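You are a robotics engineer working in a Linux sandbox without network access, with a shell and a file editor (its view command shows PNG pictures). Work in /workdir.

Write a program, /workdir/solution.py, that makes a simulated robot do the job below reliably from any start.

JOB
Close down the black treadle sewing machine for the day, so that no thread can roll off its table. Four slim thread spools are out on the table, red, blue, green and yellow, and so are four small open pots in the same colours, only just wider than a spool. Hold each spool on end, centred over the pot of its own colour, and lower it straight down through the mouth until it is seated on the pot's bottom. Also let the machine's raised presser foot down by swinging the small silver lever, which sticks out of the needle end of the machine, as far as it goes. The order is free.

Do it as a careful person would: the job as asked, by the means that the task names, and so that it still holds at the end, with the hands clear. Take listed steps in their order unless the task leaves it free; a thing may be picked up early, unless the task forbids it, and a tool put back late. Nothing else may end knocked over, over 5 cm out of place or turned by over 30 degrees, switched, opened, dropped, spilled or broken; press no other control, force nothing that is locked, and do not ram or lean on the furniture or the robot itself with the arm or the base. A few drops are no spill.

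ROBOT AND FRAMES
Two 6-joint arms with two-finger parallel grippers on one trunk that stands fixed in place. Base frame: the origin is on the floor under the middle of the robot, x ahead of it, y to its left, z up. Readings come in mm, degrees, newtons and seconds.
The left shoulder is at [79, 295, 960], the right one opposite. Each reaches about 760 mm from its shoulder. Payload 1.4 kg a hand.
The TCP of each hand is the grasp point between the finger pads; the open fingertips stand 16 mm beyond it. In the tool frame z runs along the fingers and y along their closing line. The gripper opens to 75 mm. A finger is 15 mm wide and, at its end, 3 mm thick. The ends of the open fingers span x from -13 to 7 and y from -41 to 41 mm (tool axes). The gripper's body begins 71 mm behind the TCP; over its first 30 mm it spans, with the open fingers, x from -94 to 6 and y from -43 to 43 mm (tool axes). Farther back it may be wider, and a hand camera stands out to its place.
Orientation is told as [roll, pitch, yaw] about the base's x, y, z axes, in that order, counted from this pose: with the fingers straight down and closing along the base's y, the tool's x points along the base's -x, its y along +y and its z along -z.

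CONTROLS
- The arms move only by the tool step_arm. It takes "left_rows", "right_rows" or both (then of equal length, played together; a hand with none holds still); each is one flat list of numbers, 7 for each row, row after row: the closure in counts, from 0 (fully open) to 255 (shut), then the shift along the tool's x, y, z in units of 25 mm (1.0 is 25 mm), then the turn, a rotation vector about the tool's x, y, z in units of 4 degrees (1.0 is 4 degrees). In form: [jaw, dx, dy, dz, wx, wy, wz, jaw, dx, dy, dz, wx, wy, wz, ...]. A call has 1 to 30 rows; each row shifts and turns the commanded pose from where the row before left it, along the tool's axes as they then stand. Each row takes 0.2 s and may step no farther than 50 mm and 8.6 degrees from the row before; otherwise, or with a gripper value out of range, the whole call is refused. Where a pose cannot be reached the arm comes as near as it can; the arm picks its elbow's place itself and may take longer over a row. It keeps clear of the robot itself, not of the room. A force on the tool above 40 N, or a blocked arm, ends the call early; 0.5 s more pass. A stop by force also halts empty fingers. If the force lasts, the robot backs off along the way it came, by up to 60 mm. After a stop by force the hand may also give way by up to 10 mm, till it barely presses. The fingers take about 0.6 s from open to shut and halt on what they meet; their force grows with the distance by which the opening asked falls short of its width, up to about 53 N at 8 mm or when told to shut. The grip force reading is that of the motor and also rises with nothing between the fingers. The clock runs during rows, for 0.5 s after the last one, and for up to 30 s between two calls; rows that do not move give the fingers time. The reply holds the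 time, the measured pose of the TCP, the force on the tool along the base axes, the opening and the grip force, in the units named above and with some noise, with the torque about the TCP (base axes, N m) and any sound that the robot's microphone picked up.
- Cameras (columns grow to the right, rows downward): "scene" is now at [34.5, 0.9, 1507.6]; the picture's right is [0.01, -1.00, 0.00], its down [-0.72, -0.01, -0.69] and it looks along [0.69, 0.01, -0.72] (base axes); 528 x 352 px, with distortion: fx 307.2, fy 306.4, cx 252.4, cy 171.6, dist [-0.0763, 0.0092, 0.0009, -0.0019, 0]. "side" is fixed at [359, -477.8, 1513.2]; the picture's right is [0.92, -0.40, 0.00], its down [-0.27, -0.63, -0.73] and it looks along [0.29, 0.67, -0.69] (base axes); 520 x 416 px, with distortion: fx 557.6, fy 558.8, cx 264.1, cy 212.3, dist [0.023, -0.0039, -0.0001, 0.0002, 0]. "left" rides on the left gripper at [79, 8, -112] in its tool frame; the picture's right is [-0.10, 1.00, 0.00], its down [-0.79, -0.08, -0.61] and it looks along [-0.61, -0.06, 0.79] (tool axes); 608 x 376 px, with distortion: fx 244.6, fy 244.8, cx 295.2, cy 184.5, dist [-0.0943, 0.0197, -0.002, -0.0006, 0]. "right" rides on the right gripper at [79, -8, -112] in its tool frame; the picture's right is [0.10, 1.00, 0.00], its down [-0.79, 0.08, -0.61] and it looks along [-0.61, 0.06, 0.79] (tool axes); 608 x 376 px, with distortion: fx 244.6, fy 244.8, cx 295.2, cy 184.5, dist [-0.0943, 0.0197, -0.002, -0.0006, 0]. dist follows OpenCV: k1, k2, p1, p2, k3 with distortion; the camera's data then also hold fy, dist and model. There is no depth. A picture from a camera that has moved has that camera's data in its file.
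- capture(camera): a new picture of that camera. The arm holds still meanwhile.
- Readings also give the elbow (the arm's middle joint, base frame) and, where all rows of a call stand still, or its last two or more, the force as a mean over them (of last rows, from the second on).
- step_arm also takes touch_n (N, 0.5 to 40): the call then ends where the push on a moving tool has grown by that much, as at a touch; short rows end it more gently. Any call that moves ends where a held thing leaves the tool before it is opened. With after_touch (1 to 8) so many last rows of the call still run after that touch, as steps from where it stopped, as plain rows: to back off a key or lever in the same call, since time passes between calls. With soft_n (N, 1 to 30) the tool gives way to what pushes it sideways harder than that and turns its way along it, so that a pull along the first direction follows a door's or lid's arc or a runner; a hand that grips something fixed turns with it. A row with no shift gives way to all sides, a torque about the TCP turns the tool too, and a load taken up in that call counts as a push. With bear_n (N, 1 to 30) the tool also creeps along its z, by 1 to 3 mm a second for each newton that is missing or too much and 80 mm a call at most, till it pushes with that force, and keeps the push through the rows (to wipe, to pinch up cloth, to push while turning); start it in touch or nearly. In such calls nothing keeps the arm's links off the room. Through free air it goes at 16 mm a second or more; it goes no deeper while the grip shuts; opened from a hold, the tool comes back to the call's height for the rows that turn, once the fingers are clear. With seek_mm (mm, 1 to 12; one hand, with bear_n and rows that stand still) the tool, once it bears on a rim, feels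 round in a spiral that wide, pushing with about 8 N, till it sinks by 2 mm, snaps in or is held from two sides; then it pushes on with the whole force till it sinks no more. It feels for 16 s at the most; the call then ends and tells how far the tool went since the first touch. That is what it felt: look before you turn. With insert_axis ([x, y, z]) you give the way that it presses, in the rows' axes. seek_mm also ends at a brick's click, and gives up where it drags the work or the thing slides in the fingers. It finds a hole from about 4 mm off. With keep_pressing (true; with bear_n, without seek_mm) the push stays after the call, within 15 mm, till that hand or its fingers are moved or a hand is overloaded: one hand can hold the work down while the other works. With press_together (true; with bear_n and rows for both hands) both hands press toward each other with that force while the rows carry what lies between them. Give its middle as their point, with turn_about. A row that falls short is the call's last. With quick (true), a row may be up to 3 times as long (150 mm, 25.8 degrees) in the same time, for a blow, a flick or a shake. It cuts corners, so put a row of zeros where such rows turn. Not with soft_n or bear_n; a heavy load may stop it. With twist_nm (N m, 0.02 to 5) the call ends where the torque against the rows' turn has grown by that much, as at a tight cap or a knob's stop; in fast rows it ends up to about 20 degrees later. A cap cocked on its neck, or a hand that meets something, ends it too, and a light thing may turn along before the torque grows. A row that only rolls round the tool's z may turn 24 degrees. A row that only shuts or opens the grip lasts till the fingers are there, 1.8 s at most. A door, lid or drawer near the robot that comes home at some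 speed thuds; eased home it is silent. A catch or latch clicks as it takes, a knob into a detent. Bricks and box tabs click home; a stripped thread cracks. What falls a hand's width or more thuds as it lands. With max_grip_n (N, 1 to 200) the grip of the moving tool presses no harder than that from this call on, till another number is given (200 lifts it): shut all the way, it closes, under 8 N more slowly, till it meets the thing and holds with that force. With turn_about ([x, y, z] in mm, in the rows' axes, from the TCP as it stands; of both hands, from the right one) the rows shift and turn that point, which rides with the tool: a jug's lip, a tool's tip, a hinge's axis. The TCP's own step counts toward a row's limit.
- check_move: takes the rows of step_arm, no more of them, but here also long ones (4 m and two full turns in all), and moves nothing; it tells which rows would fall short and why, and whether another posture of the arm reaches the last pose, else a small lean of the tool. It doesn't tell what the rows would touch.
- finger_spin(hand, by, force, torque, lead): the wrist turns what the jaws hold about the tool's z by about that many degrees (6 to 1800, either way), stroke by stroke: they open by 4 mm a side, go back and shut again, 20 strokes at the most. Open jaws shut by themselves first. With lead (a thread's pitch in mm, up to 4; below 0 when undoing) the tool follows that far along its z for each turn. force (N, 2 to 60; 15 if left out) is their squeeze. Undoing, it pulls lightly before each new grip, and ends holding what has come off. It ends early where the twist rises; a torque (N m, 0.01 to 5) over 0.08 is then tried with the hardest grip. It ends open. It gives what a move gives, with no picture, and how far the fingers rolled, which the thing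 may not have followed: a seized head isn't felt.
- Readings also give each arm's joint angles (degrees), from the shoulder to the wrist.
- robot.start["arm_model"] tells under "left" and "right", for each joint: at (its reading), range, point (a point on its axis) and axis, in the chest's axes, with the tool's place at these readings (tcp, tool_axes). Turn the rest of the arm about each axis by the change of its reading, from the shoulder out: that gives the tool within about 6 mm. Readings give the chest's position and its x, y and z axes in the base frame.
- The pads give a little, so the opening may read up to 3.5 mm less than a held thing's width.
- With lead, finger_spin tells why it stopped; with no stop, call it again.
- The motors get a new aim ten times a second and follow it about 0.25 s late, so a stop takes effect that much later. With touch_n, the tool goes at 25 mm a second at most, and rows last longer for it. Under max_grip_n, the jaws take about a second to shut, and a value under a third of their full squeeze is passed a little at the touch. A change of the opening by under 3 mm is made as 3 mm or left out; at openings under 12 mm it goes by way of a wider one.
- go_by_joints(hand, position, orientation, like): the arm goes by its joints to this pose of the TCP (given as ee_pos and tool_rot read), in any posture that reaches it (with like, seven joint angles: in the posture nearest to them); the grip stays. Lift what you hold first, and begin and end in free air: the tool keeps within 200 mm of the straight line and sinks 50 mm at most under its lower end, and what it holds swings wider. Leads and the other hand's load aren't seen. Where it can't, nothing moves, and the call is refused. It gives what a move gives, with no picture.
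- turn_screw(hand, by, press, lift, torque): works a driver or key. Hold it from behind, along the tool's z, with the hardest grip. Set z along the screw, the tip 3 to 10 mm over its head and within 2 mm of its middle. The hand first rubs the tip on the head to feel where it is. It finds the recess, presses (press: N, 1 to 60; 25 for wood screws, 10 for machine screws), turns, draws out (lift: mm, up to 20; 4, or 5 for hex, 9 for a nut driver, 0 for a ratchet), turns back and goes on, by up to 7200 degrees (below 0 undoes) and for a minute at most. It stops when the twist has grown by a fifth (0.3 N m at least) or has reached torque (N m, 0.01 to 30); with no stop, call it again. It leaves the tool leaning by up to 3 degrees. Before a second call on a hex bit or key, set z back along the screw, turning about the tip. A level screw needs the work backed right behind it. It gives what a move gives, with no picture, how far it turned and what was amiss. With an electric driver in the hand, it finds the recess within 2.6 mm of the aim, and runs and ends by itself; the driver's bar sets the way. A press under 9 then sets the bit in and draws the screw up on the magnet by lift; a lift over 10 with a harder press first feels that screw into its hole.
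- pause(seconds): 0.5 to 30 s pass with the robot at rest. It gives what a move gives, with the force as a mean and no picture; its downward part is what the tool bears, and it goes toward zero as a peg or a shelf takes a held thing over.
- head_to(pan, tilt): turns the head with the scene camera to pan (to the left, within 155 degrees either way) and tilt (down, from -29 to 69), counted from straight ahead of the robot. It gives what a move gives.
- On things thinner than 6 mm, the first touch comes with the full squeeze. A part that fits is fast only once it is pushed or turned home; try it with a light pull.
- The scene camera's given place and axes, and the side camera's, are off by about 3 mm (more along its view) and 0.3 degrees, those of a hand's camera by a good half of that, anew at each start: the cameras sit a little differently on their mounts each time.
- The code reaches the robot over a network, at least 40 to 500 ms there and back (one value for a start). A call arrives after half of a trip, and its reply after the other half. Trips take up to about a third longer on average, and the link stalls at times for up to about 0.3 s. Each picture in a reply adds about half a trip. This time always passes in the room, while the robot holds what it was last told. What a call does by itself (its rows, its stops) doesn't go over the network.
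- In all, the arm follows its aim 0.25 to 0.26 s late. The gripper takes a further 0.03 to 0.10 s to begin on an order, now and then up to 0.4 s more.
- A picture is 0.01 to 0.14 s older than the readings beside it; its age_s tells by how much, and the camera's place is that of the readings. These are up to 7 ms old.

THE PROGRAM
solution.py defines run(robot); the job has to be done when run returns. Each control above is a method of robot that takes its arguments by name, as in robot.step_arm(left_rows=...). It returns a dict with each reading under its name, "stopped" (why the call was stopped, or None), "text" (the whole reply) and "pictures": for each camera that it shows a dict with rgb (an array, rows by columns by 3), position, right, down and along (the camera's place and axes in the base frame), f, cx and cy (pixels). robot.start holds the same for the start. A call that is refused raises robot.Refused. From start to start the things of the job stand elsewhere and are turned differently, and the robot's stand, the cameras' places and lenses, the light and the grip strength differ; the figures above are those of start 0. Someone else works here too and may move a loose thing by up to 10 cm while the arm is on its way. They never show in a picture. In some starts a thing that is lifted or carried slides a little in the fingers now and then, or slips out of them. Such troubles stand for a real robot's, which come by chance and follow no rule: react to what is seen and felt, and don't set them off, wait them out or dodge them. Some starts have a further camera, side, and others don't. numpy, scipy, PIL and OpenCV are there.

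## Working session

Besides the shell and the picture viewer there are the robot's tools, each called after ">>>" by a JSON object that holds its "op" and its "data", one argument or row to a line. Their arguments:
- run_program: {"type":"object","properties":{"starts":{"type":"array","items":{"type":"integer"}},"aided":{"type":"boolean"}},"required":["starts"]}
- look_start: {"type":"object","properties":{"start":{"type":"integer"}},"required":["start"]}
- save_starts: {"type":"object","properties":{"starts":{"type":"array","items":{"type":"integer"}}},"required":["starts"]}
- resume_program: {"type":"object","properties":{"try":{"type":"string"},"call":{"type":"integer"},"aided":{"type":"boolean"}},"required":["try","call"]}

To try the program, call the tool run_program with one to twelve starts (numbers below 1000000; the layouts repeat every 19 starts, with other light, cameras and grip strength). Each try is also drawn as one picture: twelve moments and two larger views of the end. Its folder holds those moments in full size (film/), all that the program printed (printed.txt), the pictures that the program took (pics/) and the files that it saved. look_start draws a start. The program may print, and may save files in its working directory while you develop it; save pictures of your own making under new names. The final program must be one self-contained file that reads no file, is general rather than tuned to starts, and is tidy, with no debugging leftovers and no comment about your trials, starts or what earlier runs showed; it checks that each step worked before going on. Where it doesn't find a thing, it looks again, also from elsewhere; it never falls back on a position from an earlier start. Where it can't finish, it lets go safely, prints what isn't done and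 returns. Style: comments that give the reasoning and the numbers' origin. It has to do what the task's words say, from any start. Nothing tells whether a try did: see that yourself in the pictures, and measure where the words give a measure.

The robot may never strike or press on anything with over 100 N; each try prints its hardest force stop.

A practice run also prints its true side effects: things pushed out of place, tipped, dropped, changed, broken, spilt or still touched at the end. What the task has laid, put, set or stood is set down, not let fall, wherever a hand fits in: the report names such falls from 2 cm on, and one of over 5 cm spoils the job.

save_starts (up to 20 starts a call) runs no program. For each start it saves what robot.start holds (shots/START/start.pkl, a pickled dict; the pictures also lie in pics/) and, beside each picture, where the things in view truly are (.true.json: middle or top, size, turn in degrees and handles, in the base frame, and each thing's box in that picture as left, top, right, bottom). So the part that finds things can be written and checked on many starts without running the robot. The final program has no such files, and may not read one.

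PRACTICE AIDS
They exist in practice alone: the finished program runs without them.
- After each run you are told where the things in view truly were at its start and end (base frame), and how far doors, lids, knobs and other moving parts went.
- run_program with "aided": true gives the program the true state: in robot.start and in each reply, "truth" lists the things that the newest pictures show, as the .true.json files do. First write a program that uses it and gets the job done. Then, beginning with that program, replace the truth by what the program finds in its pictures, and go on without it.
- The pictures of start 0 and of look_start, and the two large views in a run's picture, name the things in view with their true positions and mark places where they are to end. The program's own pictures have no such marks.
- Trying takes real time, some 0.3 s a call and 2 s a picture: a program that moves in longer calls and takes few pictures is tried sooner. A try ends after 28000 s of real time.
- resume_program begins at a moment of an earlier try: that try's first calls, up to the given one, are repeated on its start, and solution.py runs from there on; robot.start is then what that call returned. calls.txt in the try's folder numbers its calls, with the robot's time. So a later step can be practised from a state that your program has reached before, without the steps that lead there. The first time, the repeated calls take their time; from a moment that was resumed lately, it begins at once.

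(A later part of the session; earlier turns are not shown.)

```bash
cd /workdir && grep -n "^class \|^def \|    def " solution.py
```

```text
56:class Trouble(Exception):
61:def unit(v):
65:def ramp(x, low, high):
69:def turn(vector):
74:def frame(position, rotation=np.eye(3)):
80:def inverse(pose):
84:def twist(v):
89:def untwist(pose):
96:def apply(pose, points):
100:def shifted(pose, by):
104:def turn_onto(a, b):
110:def jacobian(function, x, columns):
129:def hand_axes(yaw, pitch):
134:def hand_points(side, opening):
136:    def box(xs, ys, zs):
139:    def finger(sign):  # a wedge, 3 mm thick at its end and 25 mm thick at its root
154:class Arm:
163:    def __init__(self, robot, side):
179:    def fk(self, q):
184:        def dipped(angle):
198:    def ik(self, pose):
221:    def heading(self):
225:    def slack(self, q):
229:    def straining(self, q, force):
234:    def read(self, reply):
245:    def hear(self, reply):
251:    def send(self, aims, **options):
272:    def follow(self, path, free=True, **options):
293:    def nudged(self, point, way):
300:    def go(self, pose):
309:    def grip(self, opening, force=None):
317:def picture_pose(data):
322:def ring_points(rings):
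327:def probes(radius, heights, arcs):
342:class Picture:
345:    def __init__(self, data):
353:    def table(self, points):
361:    def balance(self, table):
381:    def project(self, points):
394:    def sample(image, pixels, smooth=cv2.INTER_LINEAR):
398:    def cover(self, points):
407:    def outline(self, pose, kind):
422:    def curve(self, pose, points, tangents, outward):
429:    def edges(self, colour, pixels, normals, reach):
452:    def match(self, kind, colour, feet, axes, clear):
471:    def lens(self, arm, axes):
488:    def overhead(self, camera, image, xs, ys, z):
496:class Thing:
500:    def __init__(self, kind, colour, first):
505:    def lose(self):
509:    def known(self):
513:class World:
524:    def __init__(self, robot, arms):
544:    def things(self):
548:    def jar(self):
558:    def camera(self, name, x=None):
565:    def tool(self, arm):
569:    def joints_for(self, arm, pose):
574:    def tool_at(self, arm, q):
578:    def pose(self, thing, x=None):
585:    def foot(self, thing):
588:    def on_table(self, points, margin=4):
597:    def place(self, thing, pose, spread):
605:    def seat(self, spool):
610:    def loosen(self, thing, spread):
617:    def attach(self, thing, side):
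626:        def in_hand(x):
635:    def follow_arms(self):
645:    def columns(self, name, things):
653:    def capture(self, name):
668:    def seen_from(self, thing, x=None):
671:    def clear_views(self, x):
688:    def contours(self, thing, pose, clear):
715:    def fit(self, things, x, reaches):
758:    def aim(self, things):
781:    def best_of(self, thing, poses, clear, x=None):
789:    def grid(centre, half, step):
796:    def refit(self, thing, x, pose, spread):
807:    def recheck(self, thing, x, clear, good, sought):
833:    def look(self, name):
861:def find_machine(world):
878:        def patch(us, ws):
895:def find_jar(world):
906:        def at(radius):
918:def find_standing(world, thing):
923:    def at(name, feet, height):
961:def find_things(world):
994:def holding(foot, yaw, pitch):
1005:def bearing(start, end):
1009:def hull(arm, opening=None):
1013:def column_gap(points, foot, radius, height):
1020:def thing_gap(world, points, thing):
1025:def fixed_gap(world, points, boxes=MACHINE_BOXES):
1036:def gap(world, points, but=(), boxes=MACHINE_BOXES):
1042:def hand_gap(points, others):
1047:def sight_line(pose, arm, foot):
1051:def want(value, enough, scale):
1056:def within_reach(world, arm, pose):
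1064:def entry(world, arm, pose, foot):
1069:    def slack(lean):
1077:def stances(world, arm, thing, grips=None):
1112:def crowding(room):
1116:def cheapest(world, options, colour, filled):
1129:def plan(world, colours, arms):
1138:    def step(colour, filled):
1155:def lookout(world, arm, spots, busy):
1183:def paddle(world, angle):
1188:def pinching(world, angle, slant, *pitches):
1199:def drawn_back(pose, distance=70):
1204:def lever_stance(world, arms):
1206:    def cost(arm, pose):
1230:def eased(rows):
1235:def joint_line(arm, start, end, pace):
1242:def straight_line(world, arm, goal, pace):
1251:def route(world, arm, goal):
1261:    def room(q):
1265:    def aloft(pose, back, height):
1269:    def margin(q):  # near either end, the hand need have no more room than it has there
1297:class Job:
1298:    def __init__(self, robot):
1311:    def load(self, arm):
1314:    def follow(self, arm, path, **options):
1324:    def travel(self, arm, goal):
1329:    def slide(self, arm, goal, pace=8, **options):
1335:    def rise(self, arm, height):
1339:    def settle(self, arm, goal, tolerance, watch, legs=6):
1349:    def park(self, arm):
1356:    def watch(self, things, names=None):
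1358:        def unseen():
1367:    def view(self, arm, spots):
1375:    def survey(self):
1406:    def search(self, arm):
1419:    def confirm_seated(self, spool, names):
1428:    def post(self, arm, spots, busy):
1441:    def take(self, arm, spool, yaw, pitch):
1444:        def over(height, back=0, most_pitch=90):
1448:        def watch(names=None):
1474:    def upright(self, arm, spool, foot):
1479:    def enter(self, arm, spool, pot, watch):
1486:        def place():  # of the foot from the middle of the mouth: outward, to the left, up
1489:        def leaning(at):
1494:        def nudge(way):
1498:        def steer(outward, upward):
1538:    def put(self, arm, spool, pot):
1541:        def watch():
1576:    def set_down(self, arm, spool):
1580:        def cost(foot):
1595:    def store_next(self, colours):
1618:    def store_spools(self):
1628:    def grip_lever(self, arm, stance):
1630:        def goal(deeper, back=0):
1644:    def swing_lever(self, arm, stance):
1649:        def distance(angle):  # of the hand from where it holds the lever at this angle
1653:        def stroke(aim, pull):
1679:    def lower_foot(self):
1699:    def clear_hands(self):
1712:    def persist(self, step, attempts):
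1726:    def finish(self):
1730:    def run(self):
1741:def run(robot):
```

```bash
cd /workdir && sed -n 1,56p solution.py && sed -n 1297,1742p solution.py
```

```text
"""Put four thread spools into their pots and let the sewing machine's presser foot down.

The arms' readings are some millimetres and degrees off, and a spool has only about 1 mm of
play in its pot. So one Kalman filter holds the places of the things together with the errors
of the arms and cameras, and every picture corrects it by the outlines of the things in view.
The arms move in short legs with a look after each. Units are mm, degrees and newtons.
"""
import contextlib
import functools
import itertools

import cv2
import numpy as np

UP = np.array([0.0, 0.0, 1.0])

# ---------------------------------------------------------------------------- the things
# Sizes measured on the things themselves. Round things are given as rings (radius, height).
TABLE = 760.0
TABLE_LOGS = np.array([5.35, 5.3, 5.13])  # logs of its red, green and blue in a neutral camera
COLOURS = ("red", "blue", "green", "yellow")
SPOOL_R, SPOOL_H = 12.5, 56.0
POT_R, POT_H, POT_FLOOR = 17.0, 38.0, 4.0
RINGS = {
    "spool": np.array([[9.4, 3.0], [12.35, 6.2], [12.35, 50.2], [9.4, 53.5]]),  # the thread
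    "core": np.array([[6.5, 53.0], [6.5, 56.0]]),                             # its pale tube
    "pot": np.array([[15.5, 0.6], [16.45, 38.3]]),
}
MOUTH_R = 15.2
GRIP_POINT = np.array([0, 0, 46.0])  # where the pads have a spool
JAR_R, JAR_H, JAR_RIM_R, JAR_RIM_H = 63.0, 255.0, 50.0, 251.0

# The machine's frame lies on the table under the lever's pivot: x runs along the machine to
# the hand wheel, y to its back. Boxes are (lowest corner, highest corner).
BED_X, BED_Y, BED_H = (-33.0, 343.0), (-117.0, 63.0), 3.0
GOLD_ROWS_Y = (-103.0, 49.0)
TABLE_FRONT = -300.0
BARE_TABLE = np.array(list(itertools.product(range(-200, 250, 12), range(-280, -130, 12), [0.0])))
MACHINE_BOXES = np.array([
    [[-33, -117, 0], [343, 63, 5]],      # bed
    [[120, -115, 0], [200, -55, 20]],    # bobbin on its slide
    [[20, -48, 0], [48, -2, 87]],        # needle and presser foot
    [[9, -52, 87], [55, 8, 230]],        # head
    [[17, -78, 114], [50, -52, 200]],    # tension knob and take-up arm
    [[55, -55, 130], [400, 10, 235]],    # arm and hand wheel
    [[235, -75, 0], [345, 30, 200]],     # pillar and stitch dial
    [[-135, 5, 0], [-30, 150, 80]],      # ball of rags
    [[-15, -76, 64], [4, 5, 135]],       # the lever, wherever it stands
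], float)
# The lever turns about x. With the foot down its paddle lies level, this far from the pivot;
# with the foot raised it is swung down by 50 degrees.
PIVOT, PADDLE = np.array([-6.0, 0, 114]), np.array([0, -63.2, 16.5])
PADDLE_HALF, LEVER_SWING = np.array([8, 11, 3.0]), 50.0


class Trouble(Exception):
class Job:
    def __init__(self, robot):
        self.robot = robot
        left, right = Arm(robot, "left"), Arm(robot, "right")
        left.partner, right.partner = right, left
        self.arms = {"left": left, "right": right}
        self.world = World(robot, self.arms)
        self.eyes = []  # the cameras that watch the present step
        self.lever = LEVER_SWING  # as it was last felt
        self.foot_down = False
        self.tries = dict.fromkeys(COLOURS, 0)
        self.in_order = False  # whether the last step left the hands free and everything known

    # ---- moving
    def load(self, arm):
        return next((s for s in self.world.spools.values() if s.holder == arm.side), None)

    def follow(self, arm, path, **options):
        stopped = arm.follow(path, **options)
        self.world.follow_arms()
        spool = self.load(arm)
        if spool and arm.opening < 15:
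            spool.lose()
            raise Trouble(f"the {spool.name} has slipped out of the fingers")
        if stopped:
            raise Trouble(f"the {arm.side} arm was {stopped}")

    def travel(self, arm, goal):
        with contextlib.suppress(self.robot.Refused):  # only mends the rows' slight drift
            arm.go(arm.fk(arm.command))
        self.follow(arm, route(self.world, arm, goal))

    def slide(self, arm, goal, pace=8, **options):
        path = straight_line(self.world, arm, goal, pace)
        if arm.slack(path[-1]) < -4:
            raise Trouble(f"the {arm.side} arm is at the end of its reach")
        self.follow(arm, path, **options)

    def rise(self, arm, height):
        goal = within_reach(self.world, arm, shifted(self.world.tool(arm), height * UP))
        self.follow(arm, straight_line(self.world, arm, goal, 8))

    def settle(self, arm, goal, tolerance, watch, legs=6):
        """Move the TCP to a goal, which every look revises."""
        for _ in range(legs):
            self.slide(arm, goal())
            watch()
            miss = (goal() - self.world.tool(arm))[:3, 3]
            if np.hypot(*miss[:2]) < tolerance and abs(miss[2]) < tolerance:
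                return
        raise Trouble(f"the {arm.side} hand stays {np.linalg.norm(miss):.1f} mm off its aim")

    def park(self, arm):
        if not self.world.machine.known:
            arm.go(PARKED[arm.side])  # the hands begin well above the table
        elif np.linalg.norm((self.world.tool(arm) - PARKED[arm.side])[:3, 3]) > 40:
            self.travel(arm, PARKED[arm.side])

    # ---- looking
    def watch(self, things, names=None):
        """Look with the cameras; each of the things has to be seen by one of them."""
        def unseen():
            seen = set().union(*(self.world.look(name)[0] for name in names or self.eyes))
            return [thing for thing in things if thing not in seen]

        if unseen():
            self.world.look("scene")  # the head may show where it has gone
            for thing in unseen():
                raise Trouble(f"the {thing.name} is not seen where it was")

    def view(self, arm, spots):
        """Look at these spots with a hand's camera, from some way off. Returns whether it could."""
        pose = lookout(self.world, arm, spots, [self.world.tool(arm.partner)])
        if pose is not None:
            self.travel(arm, pose)
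            self.world.look(arm.side)
        return pose is not None

    def survey(self):
        """Find the machine and the loose things with the head, turning it if need be."""
        world = self.world
        for colour, spool in world.spools.items():
            if spool.known and not spool.pot:  # a mistaken place must not outlast its trouble
                spool.lose()
                world.pots[colour].lose()
        for pan, tilt in HEAD_VIEWS:
            self.arms["left"].hear(self.robot.head_to(pan=pan, tilt=tilt))
            if not world.machine.known:
                world.capture("scene")
                pose = find_machine(world)
                if pose is None:
                    continue
                world.place(world.machine, pose, [9, 9, 0, 0, 0, 2.5])
            for thing in world.look("scene")[1] - {world.machine}:
                if not thing.pot:
                    thing.lose()
            if world.jar is None:
                find_jar(world)
            find_things(world)
            world.look("scene")
            if len(world.things) == 8 and world.jar is not None:
                return
        if not world.machine.known:
            raise Trouble("the sewing machine is not to be seen")
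        self.arms["left"].hear(self.robot.head_to(pan=HEAD_VIEWS[0][0], tilt=HEAD_VIEWS[0][1]))
        for arm in self.arms.values():
            if len(world.things) < 8:
                self.search(arm)

    def search(self, arm):
        """Look for what is missing with a hand's camera. A spool may be in its pot already."""
        world = self.world
        lost = [s for s in world.spools.values() if not s.known and world.pots[s.colour].known]
        spots = [world.foot(world.pots[s.colour]) for s in lost]
        if not self.view(arm, spots or [apply(world.pose(world.machine), BARE_TABLE.mean(axis=0))]):
            return
        for spool in lost:
            self.confirm_seated(spool, [arm.side])
        find_things(world)
        world.look(arm.side)
        self.park(arm)

    def confirm_seated(self, spool, names):
        """Do these cameras show the spool standing on its pot's bottom? If not, it is lost."""
        world = self.world
        world.seat(spool)
        seen = set().union(*(world.look(name)[0] for name in names))
        if not ({spool, spool.pot} <= seen and abs(world.foot(spool)[2] - TABLE - POT_FLOOR) < 3):
            spool.lose()
        return spool.known

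    def post(self, arm, spots, busy):
        """Set the other hand where its camera watches this arm's work from the side."""
        world, other = self.world, arm.partner
        pose = lookout(world, other, spots, busy)
        self.eyes = [arm.side, "scene" if pose is None else other.side]
        if pose is None:
            return self.park(other)
        if hand_gap(apply(pose, hull(other)), apply(world.tool(arm), hull(arm))) < 60:
            self.park(arm)
        self.travel(other, pose)
        world.look(other.side)

    # ---- the spools
    def take(self, arm, spool, yaw, pitch):
        world, planned = self.world, self.world.foot(spool)

        def over(height, back=0, most_pitch=90):
            pose = holding(world.foot(spool), yaw, min(pitch, most_pitch))
            return shifted(pose, height * UP - back * unit(pose[:3, 2] * [1, 1, 0]))

        def watch(names=None):
            self.watch([spool], names)
            if np.linalg.norm(world.foot(spool) - planned) > 20:
                raise Trouble(f"the {spool.name} has been moved")
            if gap(world, apply(over(0), hull(arm, OPEN)), [spool]) < 1:
                raise Trouble(f"there is no room round the {spool.name}")

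        arm.grip(OPEN)
        # With more pitch than this, the camera would look over the spool from up there.
        self.travel(arm, within_reach(world, arm, over(100, 70, 45)))
        watch([arm.side])
        # This look has shown the arm's errors, which change what it can reach.
        _, _, pitch, yaw, _ = plan(world, [spool.colour], [arm])
        self.travel(arm, over(55, 10))
        watch()
        self.settle(arm, lambda: over(GRIP_DEPTH + 10), 4.5, lambda: watch([arm.side]))
        self.settle(arm, lambda: over(0), 2.5, watch)
        arm.grip(0, GRIP_N)
        # The pads give up to 3.5 mm, and the spool is 23 to 25 mm across.
        if not 17 < arm.opening < 28:
            raise Trouble(f"the fingers shut to {arm.opening:.0f} mm on the {spool.name}")
        world.attach(spool, arm.side)
        world.loosen(spool, [0.7, 2.5, 0.7, 2, 1, 0])  # the closing pads centre it
        self.rise(arm, CARRY)
        self.watch([spool])

    def upright(self, arm, spool, foot):
        """Pose of the TCP at which the held spool stands upright on this point."""
        held = self.world.pose(spool)
        return frame(foot, turn_onto(held[:3, 2], UP)) @ shifted(self.world.tool(arm), -held[:3, 3])

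    def enter(self, arm, spool, pot, watch):
        """Bring the held spool's foot through the pot's mouth. The arm scatters as much as the
        spool has play, so the spool leans a little: its near edge dips in first, and is drawn
        against the near wall, which centres it. Only the aim across that way has to be exact."""
        world = self.world
        lean, _ = entry(world, arm, self.upright(arm, spool, world.foot(pot)), world.foot(pot))

        def place():  # of the foot from the middle of the mouth: outward, to the left, up
            return arm.heading() @ (world.foot(spool) - world.foot(pot) - POT_H * UP)

        def leaning(at):
            foot = world.foot(pot) + POT_H * UP + at @ arm.heading()
            tilted = frame(foot, turn(-lean * arm.heading()[1]))
            return tilted @ shifted(self.upright(arm, spool, foot), -foot)

        def nudge(way):
            goal = arm.nudged(apply(inverse(world.tool(arm)), world.foot(spool)), way)
            self.follow(arm, joint_line(arm, arm.q, goal, 3.5), free=False)

        def steer(outward, upward):
            nudge(([outward, 0, upward] - place()) * [1, 0, 1])

        for aside in (0, 0, 0.6, -0.6, 0, 1.2, -1.2, 0):  # the estimate may be off by this much
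            start = np.array([4, aside, 7])
            self.slide(arm, leaning(start), pace=6)
            for _ in range(5):
                watch()
                miss, askew = start - place(), world.pose(spool)[:3, 2] @ arm.heading()[1]
                if (abs(miss) > [3.5, 3, 5]).any() or abs(askew) > 0.05:
                    self.slide(arm, leaning(start), pace=6)
                elif abs(miss[1]) > 0.45:
                    nudge(miss * [0, 1, 0])
                else:
                    break
            else:
                watch()
            if abs(start - place())[1] > 1.2:
                continue
            steer(3, -3.5)  # the soft arm bears on the rim with 1 N or so
            steer(-4.5, min(-4, place()[2] - 1))
            # The foot is surely at the near wall once it is well past its play of 1 mm. The rim's
            # friction may hold it back from there, and does so less if it bears more lightly.
            for _ in range(3):
                if place()[0] > -3.5:
                    steer(-5.5, place()[2] - 1)
            steer(place()[0] - 2, -9)
            world.loosen(pot, 3 * World.STANDING)
            watch()
            if -4.5 < place()[2] < -2.5:  # the far edge may only just hang on the rim
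                nudge([-4, 0, -5])
                world.loosen(pot, 2 * World.STANDING)
                watch()
            if place()[2] < -4.5:
                return
            self.rise(arm, 8 - place()[2])
            world.loosen(pot, World.STANDING)
            lean = max(lean, LEANS[1])  # the near edge dips deeper, so as not to ride over the rim
        raise Trouble(f"the {spool.name} does not go into its pot")

    def put(self, arm, spool, pot):
        world, planned = self.world, self.world.foot(pot)

        def watch():
            self.watch([spool, pot])
            if np.linalg.norm(world.foot(pot) - planned) > 30:
                raise Trouble(f"the {pot.name} has been moved")
            hand = apply(self.upright(arm, spool, world.foot(pot)), hull(arm, OPEN))
            if gap(world, hand, [pot]) < 0:
                raise Trouble(f"there is no room round the {pot.name}")

        grip = self.upright(arm, spool, np.zeros(3))
        grip = twist([0, 0, 0, 0, 0, -bearing([0, 0], grip[:3, 2])]) @ grip
        filled = {c for c in COLOURS if world.spools[c].pot}
        cost, yaw = cheapest(world, stances(world, arm, pot, {0: grip}), spool.colour,
                             filled).get(0, (np.inf, None))
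        if cost > BARRED:
            raise Trouble(f"the {arm.side} hand has no reach or room at the {pot.name}")
        over = frame(planned + CARRY * UP, turn([0, 0, yaw])) @ grip
        self.travel(arm, within_reach(world, arm, over))
        watch()
        self.enter(arm, spool, pot, watch)
        # Aiming 4 mm below the floor seats the spool for sure, with under 2 N.
        for height in (POT_FLOOR + 15, POT_FLOOR - 4, POT_FLOOR - 8):
            # The foot is in the pot, so a greater offset could only be an error of the estimate.
            x, y, _ = world.foot(spool) + np.clip(world.foot(pot) - world.foot(spool), -2, 2)
            aim = self.upright(arm, spool, [x, y, TABLE + height])
            drag = (within_reach(world, arm, aim) - aim)[:3, 3]  # a far pot comes along
            self.slide(arm, shifted(aim, drag), 4, free=False)
            pot.anchor, planned = shifted(pot.anchor, drag), planned + drag
            world.loosen(pot, 1.5 * World.STANDING)
            watch()
            if world.foot(spool)[2] < TABLE + POT_FLOOR + 1:
                return
        # If the spool has slid up in the fingers, they meet the rim just before it is down.
        if world.foot(spool)[2] > TABLE + POT_FLOOR + 10:
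            raise Trouble(f"the {spool.name} does not go down to the pot's bottom")

    def set_down(self, arm, spool):
        """Stand the held spool on a free spot of the table near by."""
        world, below = self.world, self.world.foot(spool) * [1, 1, 0] + TABLE * UP

        def cost(foot):
            pose = self.upright(arm, spool, foot)
            room = gap(world, np.vstack([apply(pose, hull(arm, OPEN)), foot + 35 * UP])) - SPOOL_R
            return (np.linalg.norm(foot - below) / 50 + crowding(room)
                    + want(arm.slack(world.joints_for(arm, pose)), 13, 2))

        spots = world.grid(below, 180, 15)[:, :3, 3]
        foot = min(spots[world.on_table(spots, 30)], key=cost, default=below)
        self.travel(arm, self.upright(arm, spool, foot + CARRY * UP))
        for height in (15, -4):
            self.watch([], [arm.side])
            self.slide(arm, self.upright(arm, spool, foot + height * UP), 5, free=False)
        arm.grip(OPEN)
        world.place(spool, frame(np.r_[world.foot(spool)[:2], TABLE]), 3 * World.STANDING)

    def store_next(self, colours):
        world = self.world
        colour, arm, pitch, take_yaw, put_yaw = plan(world, colours, list(self.arms.values()))
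        self.tries[colour] += 1
        spool, pot = world.spools[colour], world.pots[colour]
        spots = [world.foot(spool), world.foot(pot)]
        busy = [holding(spot, yaw, pitch) for spot, yaw in zip(spots, (take_yaw, put_yaw))]
        self.post(arm, spots, busy)
        self.take(arm, spool, take_yaw, pitch)
        try:
            self.put(arm, spool, pot)
        except Trouble as trouble:
            print(trouble)
            if spool.holder:
                self.rise(arm, TABLE + CARRY - world.foot(spool)[2])
                self.watch([spool, pot], [*self.eyes, "scene"])
                self.put(arm, spool, pot)
        arm.grip(OPEN)
        spool.lose()
        self.rise(arm, max(10, TABLE + SPOOL_H + 35 - world.tool(arm)[2, 3]))
        if not self.confirm_seated(spool, self.eyes):
            raise Trouble(f"the {spool.name} is not seated in its pot")

    def store_spools(self):
        world = self.world
        while colours := [c for c in COLOURS if not world.spools[c].pot and self.tries[c] < 4]:
            found = [c for c in colours if world.spools[c].known and world.pots[c].known]
            if not found:
                self.tries[colours[0]] += 1
                raise Trouble(f"the {colours[0]} spool or pot is not to be found")
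            self.store_next(found)

    # ---- the lever
    def grip_lever(self, arm, stance):
        """Take the paddle. If the pads miss its far edge, they shut too far; then go deeper."""
        def goal(deeper, back=0):
            return drawn_back(pinching(self.world, self.lever, *stance) @ frame(deeper * UP), back)

        width = 2 * PADDLE_HALF @ abs(turn([0, stance[0], 0])[0])
        self.settle(arm, lambda: goal(0, 25), 3.5, lambda: self.watch([self.world.machine]))
        for deeper in (0, 3, 6):
            arm.grip(LEVER_OPEN)
            with contextlib.suppress(Trouble):  # a finger may brush the machine; the width tells
                self.settle(arm, lambda: goal(deeper), 2, lambda: self.watch([]), legs=3)
            arm.grip(0, 28)
            if width - 1.2 < arm.opening < width + 5:
                return
        raise Trouble(f"the fingers shut to {arm.opening:.0f} mm on the lever")

    def swing_lever(self, arm, stance):
        """Swing the held paddle up in strokes, pulling harder wherever it stalls, till it is at
        the place of its stop and a firm pull takes it no farther. It clicks just before that."""
        world = self.world

        def distance(angle):  # of the hand from where it holds the lever at this angle
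            miss = pinching(world, angle, *stance) @ offset - world.tool(arm)
            return np.linalg.norm(miss[:3, 3])

        def stroke(aim, pull):
            along = unit((paddle(world, aim - 1) - paddle(world, aim))[:3, 3])
            q = world.joints_for(arm, pinching(world, aim, *stance) @ offset)
            # The pull is eased off within the call: a stalled arm would else end as blocked, go
            # slack and drag the lever back. Nor will the hand jump as it opens.
            taut, easy = arm.straining(q, pull * along), arm.straining(q, 1.2 * along)
            shares = eased(3)[:, None]
            arm.send([*(arm.command + shares * (taut - arm.command)), taut, taut,
                      *(taut + shares * (easy - taut))])
            self.watch([])
            if arm.opening < 7:
                raise Trouble("the lever has slipped out of the fingers")
            self.lever = min(np.arange(-15, LEVER_SWING + 15, 0.5), key=distance)

        self.watch([])
        offset = frame((inverse(pinching(world, self.lever, *stance)) @ world.tool(arm))[:3, 3])
        pull, arm.sounds = 3.5, ""
        while pull < 25:
            before = self.lever
            stroke(before - np.clip(before + 5, 5, 14), pull)
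            firm = pull > (6 if "click" in arm.sounds else 11)
            if firm and self.lever < 7 and before - self.lever < 1.5:
                return
            pull += 1.5 * (before - self.lever < 8)
        raise Trouble(f"the lever sticks {self.lever:.0f} degrees before its stop")

    def lower_foot(self):
        world = self.world
        arm, _ = lever_stance(world, self.arms.values())
        self.park(arm.partner)
        self.eyes = [arm.side]
        arm.grip(LEVER_OPEN)
        # Close to the lever the camera sees too little to tell the arm's errors from scratch.
        self.view(arm, [apply(world.pose(world.machine), np.array([BED_X[0], BED_Y[0], 0]))])
        _, stance = lever_stance(world, [arm])
        self.lever = np.clip(self.lever, 0, LEVER_SWING)
        self.travel(arm, drawn_back(pinching(world, self.lever, *stance)))
        try:
            self.grip_lever(arm, stance)
            self.swing_lever(arm, stance)
            self.foot_down = True
        finally:
            arm.grip(LEVER_OPEN - 3)
            self.follow(arm, straight_line(world, arm, drawn_back(world.tool(arm)), 6), free=False)

    # ---- the whole
    def clear_hands(self):
        """Set down what is held, and take both hands up and out of the way."""
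        world = self.world
        for arm in self.arms.values():
            if self.load(arm):
                self.rise(arm, max(0, TABLE + CARRY - world.foot(self.load(arm))[2]))
                self.set_down(arm, self.load(arm))
            arm.grip(max(OPEN, arm.opening))
            if world.tool(arm)[2, 3] < TABLE + 100:
                self.rise(arm, TABLE + 105 - world.tool(arm)[2, 3])
        for arm in sorted(self.arms.values(), key=lambda arm: world.tool(arm)[2, 3]):
            self.park(arm)

    def persist(self, step, attempts):
        """Try a step; after any trouble, clear the hands and look at everything afresh."""
        for _ in range(attempts):
            try:
                if not self.in_order:
                    self.clear_hands()
                    self.survey()
                self.in_order = False
                step()
                self.in_order = True
                return
            except (Trouble, self.robot.Refused) as trouble:
                print(trouble)

    def finish(self):
        self.clear_hands()
        self.survey()

    def run(self):
        self.persist(self.store_spools, 8)
        self.persist(self.lower_foot, 3)
        self.persist(self.finish, 2)
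        for colour, spool in self.world.spools.items():
            if not (spool.pot and spool.known):
                print(f"Not done: the {colour} spool is not seen in its pot.")
        if not self.foot_down:
            print("Not done: the presser foot is not down.")


def run(robot):
    Job(robot).run()
```

```bash
cd /workdir; cat build.sh; ls src; cat x7.py; cat rp2.py
```

```text
#!/bin/bash
# build.sh [final | extra.py]
cd /workdir
if [ "$1" = final ]; then cat src/[a-y]_*.py > solution.py; else cat src/[a-z]_*.py $1 > solution.py; fi
python3 -m py_compile solution.py && wc -l solution.py
a_geometry.py
b_arm.py
c_picture.py
d_world.py
e_survey.py
f_plan.py
g_job.py
z_dev.py

def _enter(self, arm, spool, pot, watch):
    import __main__ as M
    fake = self.robot.robot; world = self.world
    note('== enter (from log)', spool.name)
    def step():
        arm.hear(self.robot.step_arm(**{arm.side + '_rows': [arm.jaw, 0, 0, 0, 0, 0, 0]})); arm.command = arm.q.copy(); world.follow_arms()
    def place(): return arm.heading() @ (world.foot(spool) - world.foot(pot) - POT_H * UP)
    while True:
        n = 0
        if M.calls[fake.k] == 'go_by_joints': raise SystemExit
        while M.calls[fake.k] == 'step_arm': step(); n += 1
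        if n >= 3: world.loosen(pot, 3 * World.STANDING)
        while M.calls[fake.k] == 'capture': world.look(M.cam(M.shot[fake.k + 1]))
        note('      steps', n, 'pot', world.foot(pot), 'spool', world.foot(spool))
        if n >= 3:
            if -4.5 < place()[2] < -2.5:
                step(); world.loosen(pot, 2 * World.STANDING)
                while M.calls[fake.k] == 'capture': world.look(M.cam(M.shot[fake.k + 1]))
            if place()[2] < -4.5: return
Job.enter = _enter
"""rp2.py RUNDIR STARTPKL [calls] [extra]: replay a final-build try from its pictures (joints rebuilt from camera poses)"""
import sys,glob,pickle,json,os,cv2,numpy as np
from PIL import Image
from replay import load,unstrip
d=sys.argv[1]
G=load(open(sys.argv[4]).read() if len(sys.argv)>4 else '')
frame,inverse=G['frame'],G['inverse']
def pic(f):
    j=json.load(open(f[:-4]+'.json')); j={k:(np.array(v) if isinstance(v,list) else v) for k,v in j.items()}
    j['rgb']=np.array(Image.open(f).convert('RGB')); return j
calls=[l.split()[-1] for l in open(d+'/calls.txt')]
files=[f for f in sorted(glob.glob(d+'/pics/*.png')) if not os.path.basename(f).startswith('000')]
it=iter(files); shot={k+1:next(it) for k,c in enumerate(calls) if c=='capture'}
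cam=lambda f: os.path.basename(f)[4:-4]
class Fake:
    class Refused(Exception): pass
    def __init__(s):
        p=pickle.load(open(sys.argv[2],'rb')); s.start=unstrip(p[0][2]) if isinstance(p,list) else p
        s.start.pop('truth',None)
        s.start['pictures']={c:pic(f'{d}/pics/000_{c}.png') for c in s.start['pictures']}
        s.k=0; s.state={k:v for k,v in s.start.items() if k not in('pictures','arm_model')}
        s.arms={h:G['Arm'](s,h) for h in('left','right')}
        s.mount={h:inverse(a.fk(a.q))@G['picture_pose'](s.start['pictures'][h]) for h,a in s.arms.items()}
        for h in s.mount: s.mount[h][:3,3]=G['LENS'][h]
        s.pose={h:a.fk(a.q) for h,a in s.arms.items()}
    def put(s,h,pose):
        s.pose[h]=pose; r=pose[:3,:3]@G['FINGERS_DOWN']
        s.state[h+'_ee_pos']=pose[:3,3].round(2).tolist()
        s.state[h+'_tool_rot']=np.degrees([np.arctan2(r[2,1],r[2,2]),-np.arcsin(r[2,0]),np.arctan2(r[1,0],r[0,0])]).round(2).tolist()
        s.state[h+'_joint angles']=np.insert(s.arms[h].ik(pose),2,0).round(2).tolist()
    def __getattr__(s,name):
        def call(**kw):
            s.k+=1
            if s.k>len(calls): raise SystemExit
            if calls[s.k-1]!=name or (name=='capture' and cam(shot[s.k])!=kw['camera']):
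                print('diverged at',s.k,calls[s.k-1],shot.get(s.k),name,kw.get('camera')); raise SystemExit
            if name=='capture': return {'pictures':{kw['camera']:pic(shot[s.k])}}
            h=kw.get('hand') or ('left' if 'left_rows' in kw else 'right')
            if name=='go_by_joints':
                r,p,y=kw['orientation']; t=G['turn']
                s.put(h,frame(kw['position'],t([0,0,y])@t([0,p,0])@t([r,0,0])@G['FINGERS_DOWN']))
            elif name=='step_arm':
                rows=np.array(kw[h+'_rows']).reshape(-1,7); arm=G['JOB'].arms[h]; pose=arm.fk(arm.command)
                for r in rows: pose=pose@G['twist'](r[1:]*[25,25,25,4,4,4])
                if abs(rows[:,1:]).sum()>1e-6: s.put(h,pose)
                s.state[h+'_grip_width']=(23.0 if not G['JOB'].foot_down and sum(bool(x.pot) for x in G['JOB'].world.spools.values())<4 else 17.) if rows[-1,0]==255 else 75*(1-rows[-1,0]/255)
            k=s.k+1
            while k in shot:
                c=cam(shot[k])
                if c in s.mount: s.put(c,G['picture_pose'](json.load(open(shot[k][:-4]+'.json')))@inverse(s.mount[c]))
                k+=1
            return dict(s.state)
        return call
want=[int(x) for x in sys.argv[3].split(',') if x] if len(sys.argv)>3 else []
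def over(w):
    if w.robot.n in want: Image.fromarray(G['overlay'](w)).save(f'v/o_{w.robot.n}.png')
    if want and w.robot.n>=max(want): raise SystemExit
G['OVER']=over
G['run'](Fake())
```

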